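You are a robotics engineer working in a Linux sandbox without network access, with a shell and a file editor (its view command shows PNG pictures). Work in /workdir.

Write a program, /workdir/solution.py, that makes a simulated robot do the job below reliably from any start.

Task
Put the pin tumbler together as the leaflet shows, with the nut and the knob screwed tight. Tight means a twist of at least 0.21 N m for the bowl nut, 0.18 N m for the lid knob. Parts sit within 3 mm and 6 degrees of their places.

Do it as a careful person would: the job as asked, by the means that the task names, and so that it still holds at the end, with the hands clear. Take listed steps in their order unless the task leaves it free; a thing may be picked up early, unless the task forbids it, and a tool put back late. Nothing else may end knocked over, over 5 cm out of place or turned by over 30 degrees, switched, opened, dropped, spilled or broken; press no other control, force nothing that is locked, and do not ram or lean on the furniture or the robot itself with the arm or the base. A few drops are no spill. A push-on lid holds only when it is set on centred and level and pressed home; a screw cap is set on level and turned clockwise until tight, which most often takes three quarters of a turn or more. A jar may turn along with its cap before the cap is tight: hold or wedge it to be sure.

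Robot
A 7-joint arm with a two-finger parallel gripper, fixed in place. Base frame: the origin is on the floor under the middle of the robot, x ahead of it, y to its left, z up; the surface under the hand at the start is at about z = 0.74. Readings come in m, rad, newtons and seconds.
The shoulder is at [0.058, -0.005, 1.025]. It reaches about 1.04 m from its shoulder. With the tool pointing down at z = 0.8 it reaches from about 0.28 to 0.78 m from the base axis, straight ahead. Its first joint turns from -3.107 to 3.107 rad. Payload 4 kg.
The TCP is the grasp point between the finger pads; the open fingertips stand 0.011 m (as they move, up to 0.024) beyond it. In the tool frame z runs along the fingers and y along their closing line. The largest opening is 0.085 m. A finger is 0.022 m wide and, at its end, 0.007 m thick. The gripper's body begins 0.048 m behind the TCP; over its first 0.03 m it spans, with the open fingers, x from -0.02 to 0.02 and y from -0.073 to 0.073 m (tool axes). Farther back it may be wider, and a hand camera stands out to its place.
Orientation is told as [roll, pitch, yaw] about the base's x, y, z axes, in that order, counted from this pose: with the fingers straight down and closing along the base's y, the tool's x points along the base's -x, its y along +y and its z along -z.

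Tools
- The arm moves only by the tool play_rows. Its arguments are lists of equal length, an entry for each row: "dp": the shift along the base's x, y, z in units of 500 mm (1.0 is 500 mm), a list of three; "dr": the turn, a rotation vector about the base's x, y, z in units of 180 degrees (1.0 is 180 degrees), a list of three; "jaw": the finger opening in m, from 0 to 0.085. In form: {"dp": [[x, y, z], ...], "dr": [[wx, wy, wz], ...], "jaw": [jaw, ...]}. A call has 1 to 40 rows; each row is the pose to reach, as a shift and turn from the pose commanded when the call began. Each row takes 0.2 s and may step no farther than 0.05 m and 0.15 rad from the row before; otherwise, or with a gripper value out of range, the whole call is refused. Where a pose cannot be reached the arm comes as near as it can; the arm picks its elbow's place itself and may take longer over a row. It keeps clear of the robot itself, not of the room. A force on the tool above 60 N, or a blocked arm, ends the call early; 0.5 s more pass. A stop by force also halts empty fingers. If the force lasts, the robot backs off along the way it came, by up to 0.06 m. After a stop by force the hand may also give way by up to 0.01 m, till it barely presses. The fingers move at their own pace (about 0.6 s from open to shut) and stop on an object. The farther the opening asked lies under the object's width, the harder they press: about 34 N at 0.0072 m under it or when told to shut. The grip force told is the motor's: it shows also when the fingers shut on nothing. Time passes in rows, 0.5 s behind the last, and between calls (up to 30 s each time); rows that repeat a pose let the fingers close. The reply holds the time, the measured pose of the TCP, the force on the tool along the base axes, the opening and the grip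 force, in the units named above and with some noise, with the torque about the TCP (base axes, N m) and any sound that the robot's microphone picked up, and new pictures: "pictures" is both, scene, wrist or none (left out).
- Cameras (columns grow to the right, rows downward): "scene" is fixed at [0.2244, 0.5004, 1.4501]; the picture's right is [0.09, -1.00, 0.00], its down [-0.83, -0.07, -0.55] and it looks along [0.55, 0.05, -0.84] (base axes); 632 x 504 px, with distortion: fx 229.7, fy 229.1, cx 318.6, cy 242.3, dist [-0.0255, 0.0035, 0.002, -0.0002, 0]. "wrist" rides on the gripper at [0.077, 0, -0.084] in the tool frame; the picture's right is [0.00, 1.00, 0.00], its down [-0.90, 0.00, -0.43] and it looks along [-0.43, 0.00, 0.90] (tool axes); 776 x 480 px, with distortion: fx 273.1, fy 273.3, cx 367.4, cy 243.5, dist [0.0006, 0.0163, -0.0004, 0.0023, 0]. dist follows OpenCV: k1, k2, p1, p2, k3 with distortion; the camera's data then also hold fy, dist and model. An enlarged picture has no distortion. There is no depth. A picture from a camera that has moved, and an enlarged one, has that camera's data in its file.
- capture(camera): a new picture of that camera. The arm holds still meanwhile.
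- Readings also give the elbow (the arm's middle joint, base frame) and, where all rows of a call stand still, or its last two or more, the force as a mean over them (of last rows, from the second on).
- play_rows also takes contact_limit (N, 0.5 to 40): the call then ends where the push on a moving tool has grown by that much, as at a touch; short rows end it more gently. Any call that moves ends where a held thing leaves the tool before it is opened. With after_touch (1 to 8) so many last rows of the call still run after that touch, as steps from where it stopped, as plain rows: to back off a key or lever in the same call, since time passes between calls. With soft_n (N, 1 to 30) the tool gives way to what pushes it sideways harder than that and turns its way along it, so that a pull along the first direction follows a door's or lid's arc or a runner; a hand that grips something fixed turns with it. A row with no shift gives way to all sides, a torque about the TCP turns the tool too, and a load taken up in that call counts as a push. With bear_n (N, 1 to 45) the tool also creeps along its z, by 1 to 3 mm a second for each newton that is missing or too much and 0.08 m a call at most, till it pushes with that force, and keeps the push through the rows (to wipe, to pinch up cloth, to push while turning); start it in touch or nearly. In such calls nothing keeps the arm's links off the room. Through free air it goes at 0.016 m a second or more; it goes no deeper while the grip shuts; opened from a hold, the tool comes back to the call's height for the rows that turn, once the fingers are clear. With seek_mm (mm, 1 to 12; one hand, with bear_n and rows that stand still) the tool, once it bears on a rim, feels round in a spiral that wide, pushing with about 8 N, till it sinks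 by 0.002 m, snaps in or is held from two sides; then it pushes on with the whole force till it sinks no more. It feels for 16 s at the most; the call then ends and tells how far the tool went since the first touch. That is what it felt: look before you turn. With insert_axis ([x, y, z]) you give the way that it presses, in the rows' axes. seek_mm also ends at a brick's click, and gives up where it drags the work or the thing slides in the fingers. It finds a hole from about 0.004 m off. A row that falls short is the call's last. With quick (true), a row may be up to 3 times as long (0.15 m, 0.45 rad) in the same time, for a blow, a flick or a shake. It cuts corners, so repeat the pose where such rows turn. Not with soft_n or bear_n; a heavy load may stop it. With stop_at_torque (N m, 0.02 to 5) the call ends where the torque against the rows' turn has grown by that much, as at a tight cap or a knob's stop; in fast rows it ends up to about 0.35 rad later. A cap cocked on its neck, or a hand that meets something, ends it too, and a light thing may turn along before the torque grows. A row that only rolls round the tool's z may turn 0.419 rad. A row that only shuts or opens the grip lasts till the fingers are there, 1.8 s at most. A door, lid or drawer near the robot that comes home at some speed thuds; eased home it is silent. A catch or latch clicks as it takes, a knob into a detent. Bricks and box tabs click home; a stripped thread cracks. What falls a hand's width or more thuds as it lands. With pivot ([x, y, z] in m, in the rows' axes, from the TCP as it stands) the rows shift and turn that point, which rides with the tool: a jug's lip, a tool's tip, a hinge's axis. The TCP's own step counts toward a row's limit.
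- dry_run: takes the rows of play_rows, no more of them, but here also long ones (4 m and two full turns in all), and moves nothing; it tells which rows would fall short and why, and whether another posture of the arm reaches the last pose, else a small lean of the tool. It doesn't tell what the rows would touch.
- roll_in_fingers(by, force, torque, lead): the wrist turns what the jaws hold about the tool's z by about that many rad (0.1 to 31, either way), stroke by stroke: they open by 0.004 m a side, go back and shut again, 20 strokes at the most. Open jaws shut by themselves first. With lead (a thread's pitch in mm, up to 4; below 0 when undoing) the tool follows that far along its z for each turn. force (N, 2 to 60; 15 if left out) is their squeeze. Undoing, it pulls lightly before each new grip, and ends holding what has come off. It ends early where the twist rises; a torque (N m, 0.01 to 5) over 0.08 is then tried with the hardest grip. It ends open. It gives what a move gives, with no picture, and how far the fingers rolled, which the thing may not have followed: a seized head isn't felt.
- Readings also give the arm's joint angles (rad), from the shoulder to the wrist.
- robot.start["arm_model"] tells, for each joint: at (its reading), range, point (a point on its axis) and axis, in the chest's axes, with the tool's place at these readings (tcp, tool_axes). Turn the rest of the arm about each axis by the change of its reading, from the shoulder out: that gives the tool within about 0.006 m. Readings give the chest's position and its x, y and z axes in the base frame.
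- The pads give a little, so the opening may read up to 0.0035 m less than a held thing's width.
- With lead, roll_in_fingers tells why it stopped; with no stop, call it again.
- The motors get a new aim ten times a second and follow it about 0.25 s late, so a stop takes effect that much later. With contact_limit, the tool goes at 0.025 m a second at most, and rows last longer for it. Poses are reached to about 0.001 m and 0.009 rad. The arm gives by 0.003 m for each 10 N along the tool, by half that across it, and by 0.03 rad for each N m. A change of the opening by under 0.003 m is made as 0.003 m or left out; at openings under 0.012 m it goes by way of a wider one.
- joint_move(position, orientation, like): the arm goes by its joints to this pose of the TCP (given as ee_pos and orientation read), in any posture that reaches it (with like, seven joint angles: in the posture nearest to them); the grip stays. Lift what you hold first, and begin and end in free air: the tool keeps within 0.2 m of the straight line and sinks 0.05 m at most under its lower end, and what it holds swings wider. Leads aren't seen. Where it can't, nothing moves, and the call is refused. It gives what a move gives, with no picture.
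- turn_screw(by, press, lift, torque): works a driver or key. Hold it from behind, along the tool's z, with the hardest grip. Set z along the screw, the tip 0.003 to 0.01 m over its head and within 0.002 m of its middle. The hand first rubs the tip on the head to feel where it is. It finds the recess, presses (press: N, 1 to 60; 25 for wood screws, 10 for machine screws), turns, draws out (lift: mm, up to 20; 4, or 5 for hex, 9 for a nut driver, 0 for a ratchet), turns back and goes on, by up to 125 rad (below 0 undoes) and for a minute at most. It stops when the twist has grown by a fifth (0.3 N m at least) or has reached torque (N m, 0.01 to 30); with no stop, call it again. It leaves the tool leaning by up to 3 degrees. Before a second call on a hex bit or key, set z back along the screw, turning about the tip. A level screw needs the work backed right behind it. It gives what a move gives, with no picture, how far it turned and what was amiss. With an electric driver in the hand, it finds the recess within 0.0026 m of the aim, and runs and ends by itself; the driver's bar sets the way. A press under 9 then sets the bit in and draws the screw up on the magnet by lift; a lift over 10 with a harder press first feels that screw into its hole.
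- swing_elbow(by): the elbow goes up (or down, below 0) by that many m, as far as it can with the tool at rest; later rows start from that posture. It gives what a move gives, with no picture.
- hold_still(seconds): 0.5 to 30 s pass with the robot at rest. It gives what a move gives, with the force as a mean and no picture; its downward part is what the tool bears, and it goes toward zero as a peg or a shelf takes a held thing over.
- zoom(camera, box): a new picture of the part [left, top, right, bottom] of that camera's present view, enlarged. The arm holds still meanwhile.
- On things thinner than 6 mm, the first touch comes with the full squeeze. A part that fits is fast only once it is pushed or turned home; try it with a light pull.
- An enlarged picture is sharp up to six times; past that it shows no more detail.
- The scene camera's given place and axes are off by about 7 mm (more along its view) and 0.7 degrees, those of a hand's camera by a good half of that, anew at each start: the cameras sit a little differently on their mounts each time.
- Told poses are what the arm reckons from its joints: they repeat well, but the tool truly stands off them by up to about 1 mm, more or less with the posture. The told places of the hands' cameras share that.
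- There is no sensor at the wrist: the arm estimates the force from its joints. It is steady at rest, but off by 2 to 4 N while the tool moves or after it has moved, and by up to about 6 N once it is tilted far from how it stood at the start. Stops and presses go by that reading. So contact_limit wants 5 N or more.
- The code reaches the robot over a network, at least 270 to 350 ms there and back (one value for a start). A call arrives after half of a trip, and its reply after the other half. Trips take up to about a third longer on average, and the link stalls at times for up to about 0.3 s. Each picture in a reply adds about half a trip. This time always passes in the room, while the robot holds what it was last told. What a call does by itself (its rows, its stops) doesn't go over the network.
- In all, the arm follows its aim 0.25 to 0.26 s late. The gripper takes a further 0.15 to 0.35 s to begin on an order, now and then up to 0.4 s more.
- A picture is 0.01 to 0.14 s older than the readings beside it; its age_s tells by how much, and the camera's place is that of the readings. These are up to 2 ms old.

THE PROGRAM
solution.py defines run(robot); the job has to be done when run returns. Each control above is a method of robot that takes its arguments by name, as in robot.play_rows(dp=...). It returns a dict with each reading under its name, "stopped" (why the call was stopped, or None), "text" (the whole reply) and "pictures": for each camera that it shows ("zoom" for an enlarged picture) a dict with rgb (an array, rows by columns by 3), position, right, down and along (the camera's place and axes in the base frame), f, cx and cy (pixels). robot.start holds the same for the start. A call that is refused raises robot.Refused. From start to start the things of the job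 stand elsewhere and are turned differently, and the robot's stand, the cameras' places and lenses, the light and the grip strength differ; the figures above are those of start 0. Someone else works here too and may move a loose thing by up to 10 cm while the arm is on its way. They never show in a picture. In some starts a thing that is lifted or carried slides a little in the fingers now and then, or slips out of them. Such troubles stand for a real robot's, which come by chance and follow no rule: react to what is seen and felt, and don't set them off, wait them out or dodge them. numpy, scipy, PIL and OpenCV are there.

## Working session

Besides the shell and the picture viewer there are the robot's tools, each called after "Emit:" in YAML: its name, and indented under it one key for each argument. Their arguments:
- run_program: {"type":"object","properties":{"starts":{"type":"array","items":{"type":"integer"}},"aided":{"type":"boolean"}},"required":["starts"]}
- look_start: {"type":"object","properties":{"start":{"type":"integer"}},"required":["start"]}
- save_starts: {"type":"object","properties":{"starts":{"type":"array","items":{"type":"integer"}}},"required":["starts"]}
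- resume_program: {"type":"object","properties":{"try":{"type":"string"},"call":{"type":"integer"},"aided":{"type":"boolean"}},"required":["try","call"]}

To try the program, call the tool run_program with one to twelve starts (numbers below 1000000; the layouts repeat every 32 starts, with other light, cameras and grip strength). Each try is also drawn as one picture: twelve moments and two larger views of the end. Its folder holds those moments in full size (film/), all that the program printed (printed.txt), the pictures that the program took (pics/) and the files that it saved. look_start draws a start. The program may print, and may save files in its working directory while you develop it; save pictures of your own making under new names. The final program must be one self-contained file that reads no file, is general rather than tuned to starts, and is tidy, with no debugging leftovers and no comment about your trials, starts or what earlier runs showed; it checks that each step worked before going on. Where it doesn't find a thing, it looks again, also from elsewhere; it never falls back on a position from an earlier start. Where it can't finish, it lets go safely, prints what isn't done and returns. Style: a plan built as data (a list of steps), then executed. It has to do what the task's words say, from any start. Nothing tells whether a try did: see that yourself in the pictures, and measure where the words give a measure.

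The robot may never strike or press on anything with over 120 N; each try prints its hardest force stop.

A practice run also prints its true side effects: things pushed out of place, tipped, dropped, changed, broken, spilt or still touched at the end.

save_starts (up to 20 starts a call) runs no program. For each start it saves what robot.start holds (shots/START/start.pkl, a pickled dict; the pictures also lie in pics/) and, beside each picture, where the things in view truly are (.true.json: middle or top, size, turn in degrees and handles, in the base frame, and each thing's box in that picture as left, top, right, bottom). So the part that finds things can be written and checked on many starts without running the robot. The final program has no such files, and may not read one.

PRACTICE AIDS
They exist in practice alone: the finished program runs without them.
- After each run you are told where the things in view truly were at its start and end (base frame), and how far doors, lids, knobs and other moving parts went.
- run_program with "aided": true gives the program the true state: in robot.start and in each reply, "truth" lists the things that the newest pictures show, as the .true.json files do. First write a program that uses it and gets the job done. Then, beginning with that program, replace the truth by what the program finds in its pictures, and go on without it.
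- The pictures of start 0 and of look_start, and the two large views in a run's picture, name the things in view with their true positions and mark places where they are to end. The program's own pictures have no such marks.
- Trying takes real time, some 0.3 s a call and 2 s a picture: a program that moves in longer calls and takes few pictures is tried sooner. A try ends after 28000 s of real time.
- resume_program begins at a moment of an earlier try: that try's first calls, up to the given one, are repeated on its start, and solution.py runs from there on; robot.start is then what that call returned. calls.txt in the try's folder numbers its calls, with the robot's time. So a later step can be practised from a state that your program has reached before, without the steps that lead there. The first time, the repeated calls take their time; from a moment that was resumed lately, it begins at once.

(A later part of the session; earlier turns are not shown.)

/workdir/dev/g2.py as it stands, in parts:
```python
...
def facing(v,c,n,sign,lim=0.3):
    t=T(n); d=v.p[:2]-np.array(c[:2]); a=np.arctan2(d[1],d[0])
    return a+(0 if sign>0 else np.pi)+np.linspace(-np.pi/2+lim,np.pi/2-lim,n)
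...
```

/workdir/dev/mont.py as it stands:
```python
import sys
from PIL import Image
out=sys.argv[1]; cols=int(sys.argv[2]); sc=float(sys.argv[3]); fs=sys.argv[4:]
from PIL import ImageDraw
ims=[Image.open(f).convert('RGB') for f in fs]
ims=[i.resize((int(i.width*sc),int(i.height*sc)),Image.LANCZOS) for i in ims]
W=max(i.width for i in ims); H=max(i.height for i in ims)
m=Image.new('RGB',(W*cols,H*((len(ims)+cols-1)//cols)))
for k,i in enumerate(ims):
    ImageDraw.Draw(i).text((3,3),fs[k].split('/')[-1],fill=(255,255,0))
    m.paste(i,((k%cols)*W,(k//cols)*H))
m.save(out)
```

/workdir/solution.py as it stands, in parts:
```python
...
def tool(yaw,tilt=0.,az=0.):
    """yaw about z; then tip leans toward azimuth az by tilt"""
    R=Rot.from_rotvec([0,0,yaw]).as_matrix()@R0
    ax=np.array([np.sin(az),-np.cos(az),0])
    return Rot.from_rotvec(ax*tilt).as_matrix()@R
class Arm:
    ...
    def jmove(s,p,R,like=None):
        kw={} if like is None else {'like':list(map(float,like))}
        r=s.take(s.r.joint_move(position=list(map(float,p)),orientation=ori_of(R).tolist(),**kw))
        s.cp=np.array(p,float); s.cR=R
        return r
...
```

View /workdir/pics/a.png

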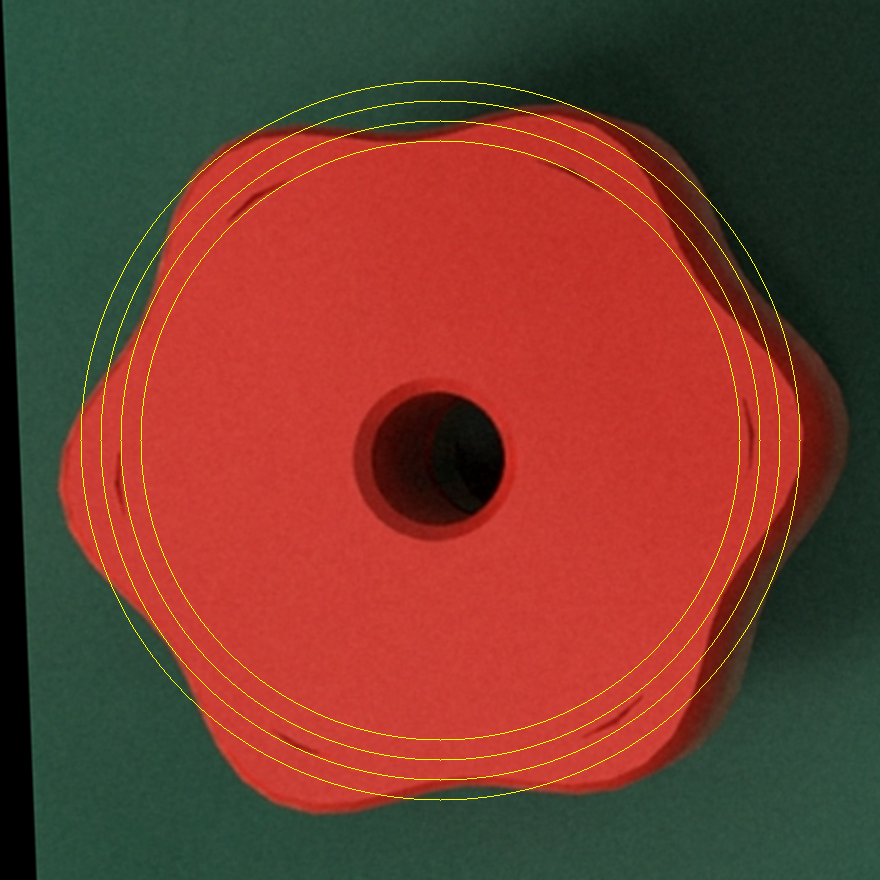

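```bash
mkdir -p /workdir/src; cd /workdir; cat > src/10_head.py <<'EOF'
"""Puts the pin tumbler together: springs, deck, bowl, washer, nut, lid and knob.

The hand camera is calibrated on the tumbler's base. Every part is then located by fitting
its outline to pictures: where it stands, how it sits in the fingers and how it came to rest.
Poses are 4 x 4 matrices; a part's origin is the middle of its underside, with z up.
"""
from dataclasses import dataclass, field
from itertools import product

import cv2
import numpy as np
from scipy.ndimage import map_coordinates
from scipy.spatial.transform import Rotation

MM = 0.001
TABLE = 0.74
UP = np.array([0.0, 0.0, 1.0])
FINGERS_DOWN = np.diag([-1.0, 1.0, -1.0])
FULLY_OPEN = 0.085


class Trouble(Exception):
    """Something did not work out, so that the step has to be tried again."""


# ---------------------------------------------------------------- poses

def turn(vector):
    return Rotation.from_rotvec(vector).as_matrix()


def turn_vector(matrix):
    return Rotation.from_matrix(matrix).as_rotvec()


def pose_at(position, rotation=None):
    pose = np.eye(4)
    pose[:3, 3] = position
    if rotation is not None:
        pose[:3, :3] = rotation
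    return pose


def upright(x, y, z, yaw=0.0):
    return pose_at([x, y, z], turn(UP * yaw))


def shifted(pose, shift):
    return pose_at(pose[:3, 3] + shift, pose[:3, :3])


def nudge(six):
    """The pose of a shift (first three numbers) and a turn (last three)."""
    return pose_at(six[:3], turn(six[3:]))


def carry(pose, points):
    return np.asarray(points) @ pose[:3, :3].T + pose[:3, 3]


def level(angle):
    """The level unit vector at this angle from the base's x."""
    return np.stack([np.cos(angle), np.sin(angle), np.zeros_like(angle)], axis=-1)


def wrap(angle, period=2 * np.pi):
    return (angle + period / 2) % period - period / 2


def yaw_of(pose):
    return np.arctan2(pose[1, 0] - pose[0, 1], pose[0, 0] + pose[1, 1])


def tilt_of(pose):
    return np.arccos(np.clip(pose[2, 2], -1, 1))


def apart(a, b):
    """The level distance between two points."""
    return np.hypot(a[0] - b[0], a[1] - b[1])


def unit(vectors):
    return vectors / np.maximum(np.linalg.norm(vectors, axis=-1, keepdims=True), 1e-12)


EOF
cat > src/20_arm.py <<'EOF'
# ---------------------------------------------------------------- the arm

SHOULDER = np.array([0.06, 0.0, 1.025])
WRIST_TO_TCP = 0.3095
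STRETCH = 0.728
PALM = -0.048


def fingertip(opening):
    """How far the fingertips stand beyond the TCP at this opening."""
    return np.interp(opening, [0, 0.02, 0.035, 0.05, 0.065, 0.085],
                     np.array([24.2, 23.8, 22.6, 20.5, 17.3, 11.0]) * MM)


def bearing(point):
    """The direction in which a point lies, seen from the shoulder."""
    return np.arctan2(point[1] - SHOULDER[1], point[0] - SHOULDER[0])


def hand(heading, lean=0.0, toward=0.0):
    """The tool's rotation with its camera side at `heading` and its tip leaning `toward`."""
    return turn(level(toward - np.pi / 2) * lean) @ turn(UP * (heading + np.pi)) @ FINGERS_DOWN


def swing_and_heading(pose):
    """Splits the tool's rotation into a lean and a heading within the wrist's one turn."""
    axis = np.cross(-UP, pose[:3, 2])
    swing = unit(axis) * np.arccos(np.clip(-pose[2, 2], -1, 1))
    side = turn(-swing) @ pose[:3, 0]
    outward = bearing(pose[:3, 3])
    return swing, outward + wrap(np.arctan2(side[1], side[0]) - outward)


def wrist_of(pose):
    return pose[:3, 3] - WRIST_TO_TCP * pose[:3, 2] - SHOULDER


def in_reach(pose, spare=0.0):
    return np.linalg.norm(wrist_of(pose)) <= STRETCH - spare


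def drawn_in(pose):
    """The pose, moved level toward the robot as far as it takes to reach it."""
    wrist = wrist_of(pose)
    excess = np.hypot(*wrist[:2]) - np.sqrt(STRETCH ** 2 - wrist[2] ** 2)
    return shifted(pose, -max(excess, 0.0) * unit(wrist * [1, 1, 0]))


class Arm:
    """Moves the tool and keeps the latest readings."""

    def __init__(self, robot):
        self.robot = robot
        self.jaw = FULLY_OPEN
        self.note(robot.start)

    def note(self, reply):
        self.reply = reply
        rotation = Rotation.from_euler("xyz", reply["orientation"]).as_matrix() @ FINGERS_DOWN
        self.pose = pose_at(reply["ee_pos"], rotation)
        self.opening = reply["opening"]
        return reply

    @property
    def position(self):
        return self.pose[:3, 3].copy()

    def play(self, shifts, turns=None, **options):
        """Plays rows given in metres and radians."""
        shifts = np.array(shifts, float)
        turns = np.zeros_like(shifts) if turns is None else np.array(turns, float)
        return self.note(self.robot.play_rows(
            dp=(shifts / 0.5).tolist(), dr=(turns / np.pi).tolist(),
            jaw=[float(self.jaw)] * len(shifts), **options))

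    def follow(self, *goals, pace=1.0, **options):
        """Goes through these poses on straight lines, starting and ending gently."""
        keys = np.array([[*pose[:3, 3], *swing, heading] for pose in (self.pose, *goals)
                         for swing, heading in [swing_and_heading(pose)]])
        legs = np.diff(keys, axis=0)
        turning = np.linalg.norm(legs[:, 3:6], axis=1) + abs(legs[:, 6])
        effort = np.maximum(np.linalg.norm(legs[:, :3], axis=1) / 0.042, turning / 0.135) / pace
        marks = np.concatenate([[0], np.cumsum(effort + 1e-6)])
        count = int(np.ceil(marks[-1])) + (2 if marks[-1] > 0.3 else 0)
        speed = np.minimum(1, np.minimum(np.arange(count, 0, -1), np.arange(1, count + 1)) / 3)
        along = np.cumsum(speed) / speed.sum() * marks[-1]
        rows = np.array([np.interp(along, marks, column) for column in keys.T]).T
        poses = [pose_at(row[:3], turn(row[3:6]) @ hand(row[6])) for row in rows]
        start = self.pose
        for batch in np.array_split(np.arange(count), int(np.ceil(count / 22))):
            reply = self.play([poses[i][:3, 3] - start[:3, 3] for i in batch],
                              [turn_vector(poses[i][:3, :3] @ start[:3, :3].T) for i in batch],
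                              **options)
            if reply["stopped"]:
                break
            start = poses[batch[-1]]
        return reply

    def error(self, goal, point):
        """How far a point that rides with the tool, and the tool's turn, are from the goal."""
        return (np.linalg.norm(carry(goal, point) - carry(self.pose, point)),
                np.linalg.norm(turn_vector(goal[:3, :3] @ self.pose[:3, :3].T)))

    def settle(self, goal, point=(0, 0, 0), within=0.25 * MM):
        """Trims away what the servos leave of the way to the goal."""
        for _ in range(3):
            off, askew = self.error(goal, point)
            if off < within and askew < 0.006:
                return
            self.follow(goal)

    def set_jaw(self, jaw):
        self.jaw = jaw
        return self.play([[0, 0, 0]] * 2)

    def slide(self, shift, step=0.01, **options):
        """Shifts the tool straight, without turning it."""
        shift = np.asarray(shift, float)
        count = int(np.clip(np.ceil(np.linalg.norm(shift) / step), 1, 40))
        return self.play(np.outer(np.arange(1, count + 1) / count, shift), **options)

    def unfold(self, goal):
        """Goes by the joints into the elbow-up posture with the wrist in mid-range."""
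        outward = bearing(goal[:3, 3])
        like = [outward, 0.5, 0.0, 1.2, 0.0, 1.4, swing_and_heading(goal)[1] - outward]
        angles = Rotation.from_matrix(goal[:3, :3] @ FINGERS_DOWN).as_euler("xyz")
        self.note(self.robot.joint_move(position=goal[:3, 3].tolist(),
                                        orientation=angles.tolist(),
                                        like=[float(angle) for angle in like]))


EOF
cat > src/30_see.py <<'EOF'
# ---------------------------------------------------------------- pictures

class View:
    """A picture of the hand camera, with the camera's and the tool's pose."""

    def __init__(self, picture, mount, correction, opening):
        self.rgb = np.asarray(picture["rgb"])
        self.size = np.array(self.rgb.shape[1::-1])
        self.focal = np.array([picture["f"], picture.get("fy", picture["f"])])
        self.centre = np.array([picture["cx"], picture["cy"]])
        self.dist = picture.get("dist")
        self.told = told_pose(picture)
        self.tool = self.told @ np.linalg.inv(mount)
        self.pose = self.told @ correction
        self.opening = opening
        self.smooth = cv2.GaussianBlur(self.rgb.astype(np.float32), (0, 0), 1.0)

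    @property
    def position(self):
        return self.pose[:3, 3]

    def project(self, points, pose=None):
        pose = self.pose if pose is None else pose
        local = (points - pose[:3, 3]) @ pose[:3, :3]
        flat = np.clip(local[..., :2] / np.maximum(local[..., 2:], 1e-3), -3, 3)
        if self.dist is not None:
            k1, k2, p1, p2, k3 = self.dist
            x, y = flat[..., 0], flat[..., 1]
            r2 = x * x + y * y
            gain = 1 + r2 * (k1 + r2 * (k2 + r2 * k3))
            flat = np.stack([x * gain + 2 * p1 * x * y + p2 * (r2 + 2 * x * x),
                             y * gain + p1 * (r2 + 2 * y * y) + 2 * p2 * x * y], axis=-1)
        return flat * self.focal + self.centre

    def shows(self, points):
        """Which of these points are inside the picture and not behind the gripper."""
        pixels = self.project(points)
        seen = np.all((pixels > 3) & (pixels < self.size - 4), axis=-1)
        to_tool = np.linalg.inv(self.tool)
        eye = carry(to_tool, self.position)
        rays = carry(to_tool, points) - eye + 1e-9
        for low, high in gripper_boxes(self.opening):
            a, b = (low - eye) / rays, (high - eye) / rays
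            enter, leave = np.minimum(a, b).max(axis=-1), np.maximum(a, b).min(axis=-1)
            seen &= (enter > leave) | (enter > 1)
        return seen

    def edges_across(self, pixels, normals, reach):
        """The offset along each normal of the best colour edge, and whether there is one."""
        steps = np.arange(-reach - 1, reach + 1.01, 0.5)
        along = normals[:, ::-1] * [1, -1]
        profile = 0
        for side in (-1.5, 0, 1.5):
            spots = (pixels + side * along)[:, None] + normals[:, None] * steps[:, None]
            profile += np.stack([map_coordinates(self.smooth[..., c], spots.T[::-1], order=1,
                                                 mode="nearest").T for c in range(3)], -1) / 3
        slope = np.linalg.norm(profile[:, 2:] - profile[:, :-2], axis=-1)
        steps = steps[1:-1]
        before, here, after = slope[:, :-2], slope[:, 1:-1], slope[:, 2:]
        peaks = np.where((here >= before) & (here >= after), here, 0)
        best = np.argmax(peaks * np.exp(-(steps[1:-1] / reach) ** 2), axis=1)
        a, b, c = (values[np.arange(len(best)), best] for values in (before, peaks, after))
        offset = steps[1:-1][best] + 0.25 * (a - c) / np.minimum(a - 2 * b + c, -1e-3)
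        return offset, b > FAINTEST_EDGE

    def edge_field(self, blur):
        """Per pixel, the strength of the colour edge (0 to 1) with twice its direction."""
        image = cv2.GaussianBlur(self.smooth, (0, 0), blur)
        gx, gy = (cv2.Sobel(image, cv2.CV_32F, *order) * blur / 8 for order in ((1, 0), (0, 1)))
        doubled = np.stack([(gx * gx - gy * gy).sum(-1), 2 * (gx * gy).sum(-1)], axis=-1)
        strength = np.sqrt(np.linalg.norm(doubled, axis=-1, keepdims=True))
        return unit(doubled) * strength / (strength + 3 * FAINTEST_EDGE)


FAINTEST_EDGE = 1.5


def told_pose(picture):
    axes = np.column_stack([picture["right"], picture["down"], picture["along"]])
    return pose_at(picture["position"], Rotation.from_matrix(axes).as_matrix())


def gripper_boxes(opening):
    """Boxes in the tool frame, as (low, high) corners, round the fingers and their links."""
    tip, gap = fingertip(opening), opening / 2 - 0.5 * MM
    boxes = [([-0.012, gap, -0.03], [0.012, gap + 0.010, tip + MM]),
             ([-0.015, gap, -0.03], [0.015, gap + 0.018, tip - 0.018]),
             ([-0.021, gap + 0.004, -0.09], [0.021, gap + 0.036, tip - 0.038])]
    mirror = np.array([1, -1, 1])
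    return [(np.array(low) * side, np.array(high) * side)
            for low, high in boxes for side in (1, mirror)]


# ---------------------------------------------------------------- outlines

@dataclass
class Outline:
    """Points on a part's edges. One counts only where its `facing` points at the camera."""
    points: np.ndarray
    tangents: np.ndarray
    facing: np.ndarray

    def __add__(self, other):
        return Outline(np.vstack([self.points, other.points]),
                       np.vstack([self.tangents, other.tangents]),
                       np.vstack([self.facing, other.facing]))

    def moved(self, pose):
        return Outline(carry(pose, self.points), self.tangents @ pose[:3, :3].T,
                       self.facing @ pose[:3, :3].T)

    def seen_in(self, view, pose):
        """The points that this view shows of the part at this pose, their pixels and normals."""
        placed = self.moved(pose)
        toward = (placed.facing * unit(view.position - placed.points)).sum(axis=1)
        seen = view.shows(placed.points) & ((toward > 0.04) | ~self.facing.any(axis=1))
        pixels = view.project(placed.points[seen])
        along = unit(view.project(placed.points[seen] + 1e-5 * placed.tangents[seen]) - pixels)
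        return self.points[seen], pixels, along[:, ::-1] * [1, -1]


def ring(radius, z, count=48, side=0, slope=0.0, lobes=0, swell=0.0):
    """A level ring (mm); with side 1 or -1 only its half near to or far from the camera."""
    angles = np.arange(count) * 2 * np.pi / count

    def curve(at):
        return (level(at) * (radius + swell * np.cos(lobes * at))[:, None] + z * UP) * MM

    tangents = unit(curve(angles + 1e-4) - curve(angles - 1e-4))
    return Outline(curve(angles), tangents, side * (np.cross(tangents, UP) + slope * UP))


def four(outline):
    """The outline at each of the four spring seats."""
    copies = [outline.moved(pose_at(seat)) for seat in SEATS]
    return sum(copies[1:], copies[0])


def shank(radius, bottom, top, eye, count=16):
    """The two side lines (mm) of an upright cylinder that is seen from `eye`."""
    spread = np.arccos(min(radius * MM / max(np.hypot(*eye[:2]), 1e-6), 1.0))
    sides = level(np.arctan2(eye[1], eye[0]) + np.array([-spread, spread])) * radius
    points = np.array([side + z * UP for side in sides for z in np.linspace(bottom, top, count)])
    return Outline(points * MM, np.tile(UP, (len(points), 1)), np.zeros_like(points))


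SEATS = 59.4 * MM * level(np.arange(4) * np.pi / 2)


# ---------------------------------------------------------------- fitting

def best_of(view, outline, pose, moves, step):
    """The pose, among these small moves of it, whose outline lies best on edges."""
    points, pixels, normals = outline.seen_in(view, pose)
    if len(points) < 12:
        return pose
    scale = view.focal[0] / np.linalg.norm(carry(pose, points.mean(axis=0)) - view.position)
    field = view.edge_field(max(1.0, 0.6 * step * scale))
    doubled = np.stack([normals[:, 0] ** 2 - normals[:, 1] ** 2, 2 * normals.prod(axis=1)], -1)
    scores = []
    for batch in np.array_split(moves, len(moves) // 2000 + 1):
        moved = np.einsum("mij,nj->mni", turn(batch[:, 3:]), points) + batch[:, None, :3]
        spots = np.clip(np.rint(view.project(carry(pose, moved))).astype(int), 0, view.size - 1)
        agreement = (field[spots[..., 1], spots[..., 0]] * doubled).sum(axis=-1)
        scores.append(np.maximum(agreement, -0.1).mean(axis=1))
    return pose @ nudge(moves[np.argmax(np.concatenate(scores))])


def grid(step, x=0.0, y=0.0, z=0.0, yaws=(0.0,)):
    """Small moves: shifts by up to so much along each axis, with each of the yaws."""
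    axes = [np.arange(-round(span / step), round(span / step) + 1) * step for span in (x, y, z)]
    return np.array(list(product(*axes, [0.0], [0.0], yaws)))


def fit(views, outline, pose, spread, reaches=(6, 4, 2.5, 2.5), camera_spread=None):
    """Snaps the outline onto the edges in the views.

    `spread` tells how far the pose may be off, along and about its own axes. With
    `camera_spread` the camera's place on its mount is fitted too. Gives the pose, the share
    of the outline that lies on edges, and the camera's correction.
    """
    spread = np.concatenate([spread, np.zeros(6) if camera_spread is None else camera_spread])
    free = np.flatnonzero(spread)
    scaled = np.zeros(len(free))
    starts = [view.pose for view in views]

    def unpack(values):
        full = np.zeros(12)
        full[free] = values * spread[free]
        return pose @ nudge(full[:6]), nudge(full[6:])

    def misses(values):
        placed, correction = unpack(values)
        return np.concatenate([
            ((view.project(carry(placed, points), start @ correction) - found) * normals).sum(1)
            for view, start, (points, found, normals) in zip(views, starts, matches)])

    for reach in reaches:
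        placed, correction = unpack(scaled)
        matches, expected = [], 0
        for view, start in zip(views, starts):
            view.pose = start @ correction
            points, pixels, normals = outline.seen_in(view, placed)
            expected += len(points)
            if len(points) < 12:
                return placed, 0.0, correction
            offset, ok = view.edges_across(pixels, normals, reach)
            matches.append((points[ok], (pixels + normals * offset[:, None])[ok], normals[ok]))
        for _ in range(4):
            miss = misses(scaled)
            slopes = np.column_stack([(misses(scaled + 1e-3 * axis) - miss) / 1e-3
                                      for axis in np.eye(len(free))])
            weights = 1 / (1 + (miss / max(0.7, reach / 4)) ** 2)
            normal = slopes.T @ (slopes * weights[:, None]) + 4 * np.eye(len(free))
            scaled -= np.linalg.solve(normal, slopes.T @ (weights * miss) + 4 * scaled)
    placed, correction = unpack(scaled)
    return placed, np.sum(abs(misses(scaled)) < 1.2) / expected, correction


EOF
cat > src/40_parts.py <<'EOF'
# ---------------------------------------------------------------- the parts

@dataclass
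class Part:
    name: str
    radius: float
    height: float
    outline: Outline


BASE = Part("base", 0.086, 0.063, ring(80, 47.2, 96, -1, 0.128) + ring(76.8, 51.8, 48) + four(ring(3, 63, 12)))
SPRING = Part("spring", 0.0095, 0.038, ring(9.2, 38) + ring(5.7, 38, 32))
DECK = Part("deck", 0.075, 0.151, ring(75, 32.2, 96) + four(ring(4.9, 32.2, 12)))
BOWL = Part("bowl", 0.085, 0.084, ring(85, 84, 72) + ring(81.4, 84, 72) + ring(15, 62, 32) + ring(7.3, 62, 24))
WASHER = Part("washer", 0.016, 0.005, ring(16, 5) + ring(5.4, 4.4, 24))
NUT = Part("nut", 0.016, 0.011, ring(15.4, 11) + ring(6, 11, 32))
LID = Part("lid", 0.087, 0.022, ring(87, 9.3, 96) + ring(16, 22, 32) + ring(3.75, 22, 16))
KNOB = Part("knob", 0.0187, 0.020, ring(17.35, 19.6, 96, -1, lobes=6, swell=1.25) + ring(17.35, 6.4, 96, 1, lobes=6, swell=1.25) + ring(3.3, 19.3, 24) + ring(4, 20, 24))


class Eye:
    """The hand camera."""

    def __init__(self, arm):
        self.arm = arm
        self.wide = arm.robot.start["pictures"]["wrist"]
        self.mounts = []
        self.note_mount(self.wide)
        self.correction = np.eye(4)

    def note_mount(self, picture):
        self.mounts.append(np.linalg.inv(self.arm.pose) @ told_pose(picture))
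        mounts = np.array(self.mounts)
        self.mount = pose_at(mounts[:, :3, 3].mean(axis=0),
                             Rotation.from_matrix(mounts[:, :3, :3]).mean().as_matrix())

    def look(self):
        picture = self.arm.robot.capture(camera="wrist")["pictures"]["wrist"]
        return View(picture, self.mount, self.correction, self.arm.opening)

    def zoom(self, points, margin):
        """An enlarged picture of these points with a margin (m) round them."""
        wide = View(self.wide, self.mount, self.correction, self.arm.opening)
        wide.pose = self.arm.pose @ self.mount @ self.correction
        pixels = wide.project(points)
        depth = (points.mean(axis=0) - wide.position) @ wide.pose[:3, 2]
        border = margin * wide.focal / max(depth, 0.05)
        low = np.clip(pixels.min(axis=0) - border, 0, wide.size - 60)
        high = np.clip(pixels.max(axis=0) + border, low + 60, wide.size)
        reply = self.arm.robot.zoom(camera="wrist", box=[int(v) for v in (*low, *high)])
        return View(reply["pictures"]["zoom"], self.mount, self.correction, self.arm.opening)


EOF
cat > dev/x1.py <<'EOF'
import pickle
np.set_printoptions(precision=4,suppress=True,linewidth=200)
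def brief(a,tag=''):
    r=a.reply
    print(tag,'t',r.get('time_s'),'p',r.get('ee_pos'),'o',r.get('orientation'),'F',r.get('wrist_force'),'T',r.get('torque'),'open',r.get('opening'),r.get('grip_force'),'q7',r.get('joint angles')[6],'stop',r.get('stopped'))
def show(tag,p,q=None):
    print(tag,(p[:3,3]*1000).round(2),'rot',np.degrees(turn_vector(p[:3,:3])).round(2),q and round(q,2))
def locate(eye,part,guess,span=4*MM,yaws=(0.,),fyaw=0.):
    v=eye.zoom(carry(guess,part.outline.points),span+4*MM)
    p=best_of(v,part.outline,guess,grid(span/12,span,span,0,yaws),span/12)
    p,q,_=fit([v],part.outline,p,[2*MM,2*MM,.3*MM,0,0,fyaw]); show(part.name,p,q); return p
def inhand(eye,part,guess,fyaw=0.):
    a=eye.arm
    w=a.pose@guess
    v=eye.zoom(carry(w,part.outline.points),6*MM)
    p=best_of(v,part.outline,v.tool@guess,grid(.4*MM,2*MM,2*MM,2*MM),.4*MM)
    p,q,_=fit([v],part.outline,p,[2*MM,2*MM,2*MM,.03,.03,fyaw],(8,6,4,2.5,2.5))
    h=np.linalg.inv(v.tool)@p
    show('inhand '+part.name,np.linalg.inv(guess)@h,q); return h
def pick(a,eye,part,guess,heading,tipz,jaw,width,lift,yaws=(0.,),fyaw=0.,safe=.95):
    R=hand(heading)
    g=pose_at(guess[:3,3]+UP*(tipz+fingertip(width)),R)
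    a.jaw=jaw
    hover=shifted(g,UP*(part.height-tipz+.015))
    a.follow(pose_at([*a.position[:2],safe],a.pose[:3,:3]),pose_at([*g[:2,3],safe],R),hover)
    p=locate(eye,part,guess,yaws=yaws,fyaw=fyaw)
    g=pose_at(p[:3,3]+UP*(tipz+fingertip(width)),R)
    a.follow(g,pace=.5); a.settle(g); brief(a,'at grasp')
    a.set_jaw(0.0); brief(a,'closed')
    h=np.linalg.inv(a.pose)@p
    a.slide(UP*lift); brief(a,'lifted')
    return inhand(eye,part,h,fyaw)
def calibrate(a,eye,c):
    out=bearing(c); vs=[]
    for psi,z in [(0,.89),(-2.0,.89),(0,.97),(2.0,.89)]:
        a.follow(pose_at([c[0],c[1],z],hand(out+psi))); brief(a,'cal')
        vs.append(eye.zoom(carry(upright(*c),BASE.outline.points),.015)); eye.note_mount(dict(position=vs[-1].told[:3,3],right=vs[-1].told[:3,0],down=vs[-1].told[:3,1],along=vs[-1].told[:3,2]))
    o=ring(80, 47.2, 96, -1, 0.128)
    p,q,corr=fit(vs,o,upright(*c),[5*MM,5*MM,0,0,0,0],(30,20,12,6,3),[5*MM]*3+[.007]*3)
    p,q,c2=fit(vs,BASE.outline,p,[MM,MM,0,0,0,.02],(3,2.5,2.5),[5*MM]*3+[.007]*3)
    eye.correction=corr@c2
    show('base',p,q); show('corr',eye.correction)
    return p
def run(robot):
    a=Arm(robot); eye=Eye(a)
    T={}
    for t in robot.start['truth']: T.setdefault(t['name'],[]).append(upright(*t['centre'][:2],t['foot_top_z'][0],np.radians(t['yaw'])))
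    c=T['tumbler base'][0][:3,3]
    a.unfold(pose_at([c[0]-.05,c[1]-.05,1.03],hand(bearing(c))))
    base=calibrate(a,eye,c)
    hd=yaw_of(T['spring board'][0])
    for k in range(4):
        h=pick(a,eye,SPRING,T['coil spring'][k],hd,.018,.035,.018,.03,safe=.87)
        tgt=upright(*carry(base,SEATS[k]+UP*.0518),yaw_of(a.pose@h))
        g=shifted(tgt,UP*.016)@np.linalg.inv(h)
        a.follow(shifted(a.pose,UP*.06),shifted(g,UP*.025),g); brief(a,'over')
        h=inhand(eye,SPRING,h)
        g=shifted(tgt,UP*.016)@np.linalg.inv(h)
        a.settle(g,h[:3,3]); brief(a,'settled'); show('spring at',a.pose@h)
        a.slide(-UP*.019,.003,contact_limit=6); brief(a,'down'); show('spring at',a.pose@h); print(a.reply['text'][:300])
        a.set_jaw(.035); a.slide(UP*.04)
    eye.look()
    d=T['motor deck'][0]@upright(0,0,0,np.pi/4)
    h=pick(a,eye,DECK,d,bearing(d[:3,3]),.113,.03,.006,.03,fyaw=.03)
    eye.look()
    y0=yaw_of(a.pose@h)+bearing(c)-bearing(a.position)
    tgt=upright(*base[:2,3],.792+.038-.028,y0+wrap(yaw_of(base)-y0,np.pi/2))
    g=shifted(tgt,UP*.02)@np.linalg.inv(h)
    a.follow(shifted(a.pose,UP*.08),shifted(g,UP*.03),g); brief(a,'over')
    h=inhand(eye,DECK,h,.03)
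    g=shifted(tgt,UP*.02)@np.linalg.inv(h)
    a.settle(g,h[:3,3]); brief(a,'settled'); show('deck at',a.pose@h)
    robot.zoom(camera='scene',box=[320,230,420,310])
    a.slide(-UP*.025,.003,contact_limit=10); brief(a,'down'); show('deck at',a.pose@h)
    a.set_jaw(.03); a.slide(UP*.05)
    p=locate(eye,DECK,tgt,fyaw=.03)
    pickle.dump(dict(corr=eye.correction,mounts=eye.mounts,base=base,deck=p),open('state.pkl','wb'))
    print('corr',eye.correction.round(6).tolist(),'mount',eye.mount.round(6).tolist())
EOF
cat src/[1-4]*.py dev/x1.py > solution.py; python3 -c "import solution"
```

```text
(no output)
```

Emit:
run_program:
  starts: [0]
  aided: true

```text
start 0: the program ran to its end; ended at 154 s after 99 calls; force stops 0; side effects: none; picture: runs/005_start0/film.png
truly, at the start (base frame, m): coil spring middle [0.471, 0.234, 0.767], turned -43.0 degrees; coil spring middle [0.5, 0.207, 0.767], turned -43.0 degrees; coil spring middle [0.529, 0.179, 0.767], turned -43.0 degrees; coil spring middle [0.559, 0.152, 0.767], turned -43.0 degrees; motor deck middle [0.26, 0.455, 0.815], turned -10.0 degrees; tumbler bowl middle [0.424, 0.661, 0.782], turned -6.0 degrees; thick washer middle [0.592, 0.122, 0.756], turned -43.0 degrees; tumbler lid middle [0.705, 0.235, 0.751], turned -47.0 degrees; bowl nut middle [0.64, 0.077, 0.753], turned -43.0 degrees; lid knob middle [0.757, 0.022, 0.75], turned 5.0 degrees; spring board middle [0.562, 0.149, 0.749], turned -43.0 degrees; tumbler base middle [0.544, 0.375, 0.771], turned -45.0 degrees
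truly, at the end (base frame, m): motor deck middle [0.544, 0.375, 0.875], turned -45.0 degrees; tumbler bowl middle [0.424, 0.661, 0.782], turned -6.0 degrees; thick washer middle [0.592, 0.122, 0.756], turned -43.0 degrees; tumbler lid middle [0.705, 0.235, 0.751], turned -47.0 degrees; bowl nut middle [0.639, 0.077, 0.753], turned -43.0 degrees; lid knob middle [0.757, 0.022, 0.75], turned 5.0 degrees; tumbler base middle [0.544, 0.375, 0.771], turned -45.0 degrees; leaflet middle [0.792, 0.521, 0.873], turned -46.0 degrees; spring board middle [0.562, 0.149, 0.749], turned -43.0 degrees
-0.38 -1.32] rot [0.73 0.12 0.  ] 0.61
over t 114.4 p [0.5458, 0.3146, 0.8514] o [0.012, 0.007, 2.391] F [0.7, 0.3, 0.1] T [-0.15, 0.12, -0.08] open 0.0189 33.6 q7 -1.077 stop None
inhand spring [-0.    0.04 -0.01] rot [ 0.03 -0.02 -0.  ] 0.59
settled t 118.1 p [0.546, 0.3144, 0.8513] o [0.013, 0.005, 2.4] F [0.7, 1.8, -0.9] T [-0.11, 0.12, 0.08] open 0.0189 33.5 q7 -1.07 stop None
spring at [544.89 314.85 807.52] rot [  0.12  -0.06 -42.6 ] None
down t 120.4 p [0.5452, 0.315, 0.8326] o [0.014, 0.002, 2.4] F [-2.1, 3.4, 1.3] T [-0.18, 0.1, 0.23] open 0.0189 33.9 q7 -1.061 stop None
spring at [543.97 315.5  788.83] rot [  0.13   0.12 -42.6 ] None
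time_s: 120.4
ee_pos: [0.5452, 0.315, 0.8326]
orientation: [0.014, 0.002, 2.4]
wrist_force: [-2.1, 3.4, 1.3]
torque: [-0.18, 0.1, 0.23]
opening: 0.0189
grip_force: 33.9
joint angles: [0.801, 0.866, 0.44, 1.286, -0.37, 1.08, -1.061]
elbow: [0.2891, 0.2271, 1.295]
joints allow a turn about the tool's 
deck [260.17 454.58 740.14] rot [ 0.    0.   34.73] 0.99
at grasp t 134.3 p [0.2603, 0.4547, 0.8776] o [0.001, -0.002, -1.991] F [-0.2, 1.0, 1.5] T [-0.12, -0.16, -0.07] open 0.0301 0.0 q7 -0.019 stop None
closed t 136.3 p [0.2604, 0.4546, 0.8774] o [0.0, -0.002, -1.991] F [0.0, 0.6, 1.3] T [-0.12, -0.13, -0.05] open 0.0051 33.1 q7 -0.017 stop None
lifted t 137.7 p [0.2597, 0.4541, 0.9072] o [0.001, -0.002, -1.991] F [0.5, 0.5, -5.0] T [0.09, 0.0, -0.16] open 0.0051 32.9 q7 -0.005 stop None
inhand deck [ 0.95  0.41 -0.27] rot [ 0.19 -0.07  0.35] 0.99
over t 142.0 p [0.544, 0.3741, 0.9599] o [0.005, -0.004, -2.608] F [1.2, -0.6, -4.2] T [0.08, 0.15, 0.1] open 0.0051 32.4 q7 -0.052 stop None
inhand deck [ 1.03  0.47 -0.09] rot [ 0.24 -0.55  0.64] 0.99
settled t 145.7 p [0.5439, 0.3748, 0.9594] o [0.002, -0.009, -2.625] F [0.5, 0.3, -4.6] T [-0.11, -0.05, 0.04] open 0.0051 32.8 q7 -0.07 stop None
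deck at [545.   375.04 821.78] rot [ 0.13 -0.33 -0.61] None
down t 148.8 p [0.5445, 0.3742, 0.9378] o [0.002, -0.01, -2.625] F [0.0, 0.1, 0.4] T [-0.19, -0.01, 0.01] open 0.0051 33.2 q7 -0.065 stop None
deck at [545.48 374.38 800.18] rot [ 0.1  -0.29 -0.61] None
deck [544.69 374.29 801.24] rot [ 0.    0.   -0.48] 0.82
corr [[0.999994, 0.001802, -0.002951, -0.002194], [-0.001806, 0.999997, -0.00138, -0.005476], [0.002948, 0.001386, 0.999995, 0.002575], [0.0, 0.0, 0.0, 1.0]] mount [[-0.001638, -0.902819, -0.430017, 0.076777], [0.999999, -0.001407, -0.000856, 0.000116], [0.000168, -0.430018, 0.90282, -0.084761], [0.0, 0.0, 0.0, 1.0]]
```

```bash
cd /workdir; d=$(ls -d runs/* | tail -1); echo $d; cut -c1-220 $d/printed.txt | head -120; tail -3 $d/calls.txt
```

```text
runs/005_start0
cal t 9.8 p [0.5442, 0.3753, 0.8901] o [-0.002, 0.004, -2.482] F [0.6, 1.6, 0.1] T [-0.26, 0.12, -0.15] open 0.0851 0.0 q7 0.009 stop None
cal t 14.5 p [0.5444, 0.3747, 0.89] o [-0.002, -0.002, 1.802] F [0.1, 0.7, -0.4] T [-0.02, 0.07, 0.05] open 0.0851 0.1 q7 -1.782 stop None
cal t 19.3 p [0.544, 0.375, 0.9702] o [0.002, 0.005, -2.48] F [0.7, -0.2, -0.6] T [0.03, -0.03, -0.03] open 0.0851 0.1 q7 0.017 stop None
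cal t 24.0 p [0.5438, 0.3746, 0.8896] o [0.004, -0.007, -0.482] F [-0.4, -0.1, 0.7] T [-0.11, -0.14, 0.09] open 0.0851 0.1 q7 1.805 stop None
base [544.6  374.06 740.  ] rot [ 0.    0.   -0.39] 0.9
corr [-2.19 -5.48  2.58] rot [ 0.08 -0.17 -0.1 ] None
spring [470.79 233.54 747.98] rot [  0.   0. -43.] 0.51
at grasp t 37.5 p [0.471, 0.2333, 0.7906] o [-0.004, 0.001, 2.394] F [0.8, 0.5, 0.3] T [0.05, 0.09, 0.0] open 0.0349 0.0 q7 -0.911 stop None
closed t 39.3 p [0.471, 0.2334, 0.7904] o [-0.004, 0.0, 2.394] F [0.5, 0.6, 0.0] T [0.06, 0.06, -0.02] open 0.0189 33.8 q7 -0.913 stop None
lifted t 40.8 p [0.4709, 0.2331, 0.8198] o [-0.004, 0.0, 2.394] F [0.9, 1.0, 0.0] T [-0.07, 0.06, 0.1] open 0.0189 33.7 q7 -0.937 stop None
inhand spring [-1.65 -0.1  -1.57] rot [0.16 0.29 0.  ] 0.67
over t 44.0 p [0.6052, 0.3734, 0.8518] o [-0.002, 0.003, 2.394] F [0.2, 0.4, 0.0] T [-0.07, 0.0, 0.01] open 0.0189 33.7 q7 -1.176 stop None
inhand spring [ 0.22 -0.04  0.12] rot [-0.04 -0.18  0.  ] 0.63
settled t 47.7 p [0.6045, 0.3734, 0.8518] o [0.0, 0.003, 2.395] F [0.5, 0.8, 0.7] T [-0.03, 0.0, 0.13] open 0.0189 34.0 q7 -1.176 stop None
spring at [603.12 374.2  807.93] rot [ -0.12  -0.02 -42.94] None
down t 50.0 p [0.6043, 0.3741, 0.8326] o [-0.001, 0.002, 2.396] F [-0.3, 2.1, 0.5] T [0.17, 0.02, 0.2] open 0.0189 33.1 q7 -1.155 stop None
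spring at [602.92 374.96 788.73] rot [ -0.05   0.02 -42.89] None
time_s: 50.0
ee_pos: [0.6043, 0.3741, 0.8326]
orientation: [-0.001, 0.002, 2.396]
wrist_force: [-0.3, 2.1, 0.5]
torque: [0.17, 0.02, 0.2]
opening: 0.0189
grip_force: 33.1
joint angles: [0.759, 1.051, 0.445, 0.869, -0.4, 1.288, -1.155]
elbow: [0.33, 0.248, 1.2321]
joints allow a turn about the tool's
spring [500.33 206.08 747.95] rot [  0.   0. -43.] 0.55
at grasp t 61.0 p [0.5003, 0.2064, 0.7898] o [0.0, -0.002, 2.395] F [0.8, 0.4, 0.7] T [0.13, 0.06, 0.08] open 0.0349 0.0 q7 -0.848 stop None
closed t 62.6 p [0.5002, 0.2063, 0.7896] o [0.0, -0.002, 2.386] F [1.2, 0.0, 0.4] T [0.12, 0.11, 0.11] open 0.0189 33.6 q7 -0.855 stop None
lifted t 64.1 p [0.4999, 0.2061, 0.8205] o [0.0, -0.002, 2.386] F [0.7, 0.0, -0.9] T [0.15, 0.18, -0.2] open 0.0189 33.9 q7 -0.86 stop None
inhand spring [-1.86 -0.19 -1.53] rot [ 0.06  0.19 -0.  ] 0.71
over t 67.5 p [0.5457, 0.4337, 0.8505] o [0.004, 0.0, 2.393] F [0.6, -0.7, 0.8] T [0.25, -0.14, 0.09] open 0.0189 33.9 q7 -1.288 stop None
inhand spring [-0.14  0.03 -0.05] rot [ 0.07  0.11 -0.  ] 0.76
settled t 71.2 p [0.5458, 0.4324, 0.8499] o [0.004, 0.0, 2.384] F [0.1, 0.7, 0.3] T [-0.13, -0.17, 0.07] open 0.0189 34.0 q7 -1.295 stop None
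spring at [544.31 433.25 806.67] rot [ -0.02   0.22 -43.11] None
down t 73.4 p [0.5451, 0.4337, 0.8316] o [0.003, -0.003, 2.386] F [-1.2, 1.0, 1.9] T [0.14, 0.09, 0.05] open 0.0189 33.8 q7 -1.29 stop None
spring at [543.54 434.67 788.38] rot [  0.1    0.36 -43.  ] None
time_s: 73.4
ee_pos: [0.5451, 0.4337, 0.8316]
orientation: [0.003, -0.003, 2.386]
wrist_force: [-1.2, 1.0, 1.9]
torque: [0.14, 0.09, 0.05]
opening: 0.0189
grip_force: 33.8
joint angles: [0.887, 1.026, 0.424, 0.92, -0.382, 1.262, -1.29]
elbow: [0.293, 0.276, 1.2401]
joints allow a turn about the tool
spring [529.51 178.89 747.93] rot [  0.   0. -43.] 0.61
at grasp t 84.8 p [0.5295, 0.1788, 0.7904] o [-0.003, 0.002, 2.393] F [-0.3, -0.6, -0.3] T [0.18, 0.12, 0.08] open 0.0349 0.1 q7 -0.784 stop None
closed t 86.4 p [0.5296, 0.1784, 0.7902] o [-0.001, 0.002, 2.393] F [-0.1, -0.2, -0.2] T [0.12, 0.04, 0.07] open 0.0189 33.7 q7 -0.784 stop None
lifted t 87.9 p [0.529, 0.1783, 0.8209] o [-0.001, 0.002, 2.393] F [0.5, 0.1, -0.7] T [0.12, 0.13, -0.11] open 0.0189 33.7 q7 -0.805 stop None
inhand spring [-1.5  -0.56 -1.35] rot [ 0.02  0.1  -0.  ] 0.69
over t 91.1 p [0.4869, 0.3742, 0.851] o [0.0, 0.004, 2.393] F [1.4, 0.8, 0.5] T [-0.06, 0.17, 0.1] open 0.0189 33.7 q7 -1.211 stop None
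inhand spring [-0.2  -0.01 -0.15] rot [-0.06  0.11  0.  ] 0.68
settled t 94.8 p [0.4866, 0.3739, 0.8512] o [-0.007, 0.01, 2.393] F [0.7, 1.3, -0.4] T [-0.13, -0.17, -0.1] open 0.0189 33.7 q7 -1.215 stop None
spring at [485.32 375.09 807.41] rot [  0.2   -0.35 -43.  ] None
down t 97.1 p [0.486, 0.374, 0.8325] o [-0.006, 0.005, 2.393] F [-1.6, 3.0, 1.1] T [0.01, 0.04, 0.21] open 0.0189 33.8 q7 -1.203 stop None
spring at [484.53 375.31 788.72] rot [  0.25  -0.06 -43.  ] None
time_s: 97.1
ee_pos: [0.486, 0.374, 0.8325]
orientation: [-0.006, 0.005, 2.393]
wrist_force: [-1.6, 3.0, 1.1]
torque: [0.01, 0.04, 0.21]
opening: 0.0189
grip_force: 33.8
joint angles: [0.953, 0.829, 0.431, 1.365, -0.365, 1.019, -1.203]
elbow: [0.2461, 0.2509, 1.3069]
joints allow a turn about the to
spring [558.82 151.55 747.95] rot [  0.   0. -43.] 0.61
at grasp t 108.3 p [0.5584, 0.1515, 0.7903] o [0.003, 0.003, 2.393] F [1.0, 1.3, 1.0] T [0.03, 0.04, -0.04] open 0.0349 0.0 q7 -0.728 stop None
closed t 109.9 p [0.5584, 0.1514, 0.7904] o [0.002, 0.003, 2.393] F [0.9, 1.2, 0.8] T [0.07, -0.06, -0.07] open 0.0189 34.4 q7 -0.728 stop None
lifted t 111.4 p [0.558, 0.1515, 0.8204] o [0.002, 0.003, 2.393] F [1.1, 1.1, -0.1] T [-0.13, 0.12, -0.06] open 0.0189 34.1 q7 -0.745 stop None
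inhand spring [-1.4  -0.38 -1.32] rot [0.73 0.12 0.  ] 0.61
over t 114.4 p [0.5458, 0.3146, 0.8514] o [0.012, 0.007, 2.391] F [0.7, 0.3, 0.1] T [-0.15, 0.12, -0.08] open 0.0189 33.6 q7 -1.077 stop None
inhand spring [-0.    0.04 -0.01] rot [ 0.03 -0.02 -0.  ] 0.59
settled t 118.1 p [0.546, 0.3144, 0.8513] o [0.013, 0.005, 2.4] F [0.7, 1.8, -0.9] T [-0.11, 0.12, 0.08] open 0.0189 33.5 q7 -1.07 stop None
spring at [544.89 314.85 807.52] rot [  0.12  -0.06 -42.6 ] None
down t 120.4 p [0.5452, 0.315, 0.8326] o [0.014, 0.002, 2.4] F [-2.1, 3.4, 1.3] T [-0.18, 0.1, 0.23] open 0.0189 33.9 q7 -1.061 stop None
spring at [543.97 315.5  788.83] rot [  0.13   0.12 -42.6 ] None
time_s: 120.4
ee_pos: [0.5452, 0.315, 0.8326]
orientation: [0.014, 0.002, 2.4]
wrist_force: [-2.1, 3.4, 1.3]
torque: [-0.18, 0.1, 0.23]
opening: 0.0189
grip_force: 33.9
joint angles: [0.801, 0.866, 0.44, 1.286, -0.37, 1.08, -1.061]
elbow: [0.2891, 0.2271, 1.295]
joints allow a turn about the tool's 
deck [260.17 454.58 740.14] rot [ 0.    0.   34.73] 0.99
at grasp t 134.3 p [0.2603, 0.4547, 0.8776] o [0.001, -0.002, -1.991] F [-0.2, 1.0, 1.5] T [-0.12, -0.16, -0.07] open 0.0301 0.0 q7 -0.019 stop None
closed t 136.3 p [0.2604, 0.4546, 0.8774] o [0.0, -0.002, -1.991] F [0.0, 0.6, 1.3] T [-0.12, -0.13, -0.05] open 0.0051 33.1 q7 -0.017 stop None
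lifted t 137.7 p [0.2597, 0.4541, 0.9072] o [0.001, -0.002, -1.991] F [0.5, 0.5, -5.0] T [0.09, 0.0, -0.16] open 0.0051 32.9 q7 -0.005 stop None
inhand deck [ 0.95  0.41 -0.27] rot [ 0.19 -0.07  0.35] 0.99
over t 142.0 p [0.544, 0.3741, 0.9599] o [0.005, -0.004, -2.608] F [1.2, -0.6, -4.2] T [0.08, 0.15, 0.1] open 0.0051 32.4 q7 -0.052 stop None
inhand deck [ 1.03  0.47 -0.09] rot [ 0.24 -0.55  0.64] 0.99
settled t 145.7 p [0.5439, 0.3748, 0.9594] o [0.002, -0.009, -2.625] F [0.5, 0.3, -4.6] T [-0.11, -0.05, 0.04] open 0.0051 32.8 q7 -0.07 stop None
deck at [545.   375.04 821.78] rot [ 0.13 -0.33 -0.61] None
down t 148.8 p [0.5445, 0.3742, 0.9378] o [0.002, -0.01, -2.625] F [0.0, 0.1, 0.4] T [-0.19, -0.01, 0.01] open 0.0051 33.2 q7 -0.065 stop None
deck at [545.48 374.38 800.18] rot [ 0.1  -0.29 -0.61] None
deck [544.69 374.29 801.24] rot [ 0.    0.   -0.48] 0.82
corr [[0.999994, 0.001802, -0.002951, -0.002194], [-0.001806, 0.999997, -0.00138, -0.005476], [0.002948, 0.001386, 0.999995, 0.002575], [0.0, 0.0, 0.0, 1.0]] mount [[-0.001638, -0.902819, -0.430017, 0.076777], [0.999999,
97 151.2 s play_rows
98 153.0 s play_rows
99 153.4 s zoom
```

```bash
cd /workdir; d=runs/005_start0; ls $d/pics/*.png | wc -l; python3 dev/mont.py pics/a.png 3 0.8 $(ls $d/pics/*.png | sed -n '7,9p;16,25p' | head -12)
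```

```text
25
```

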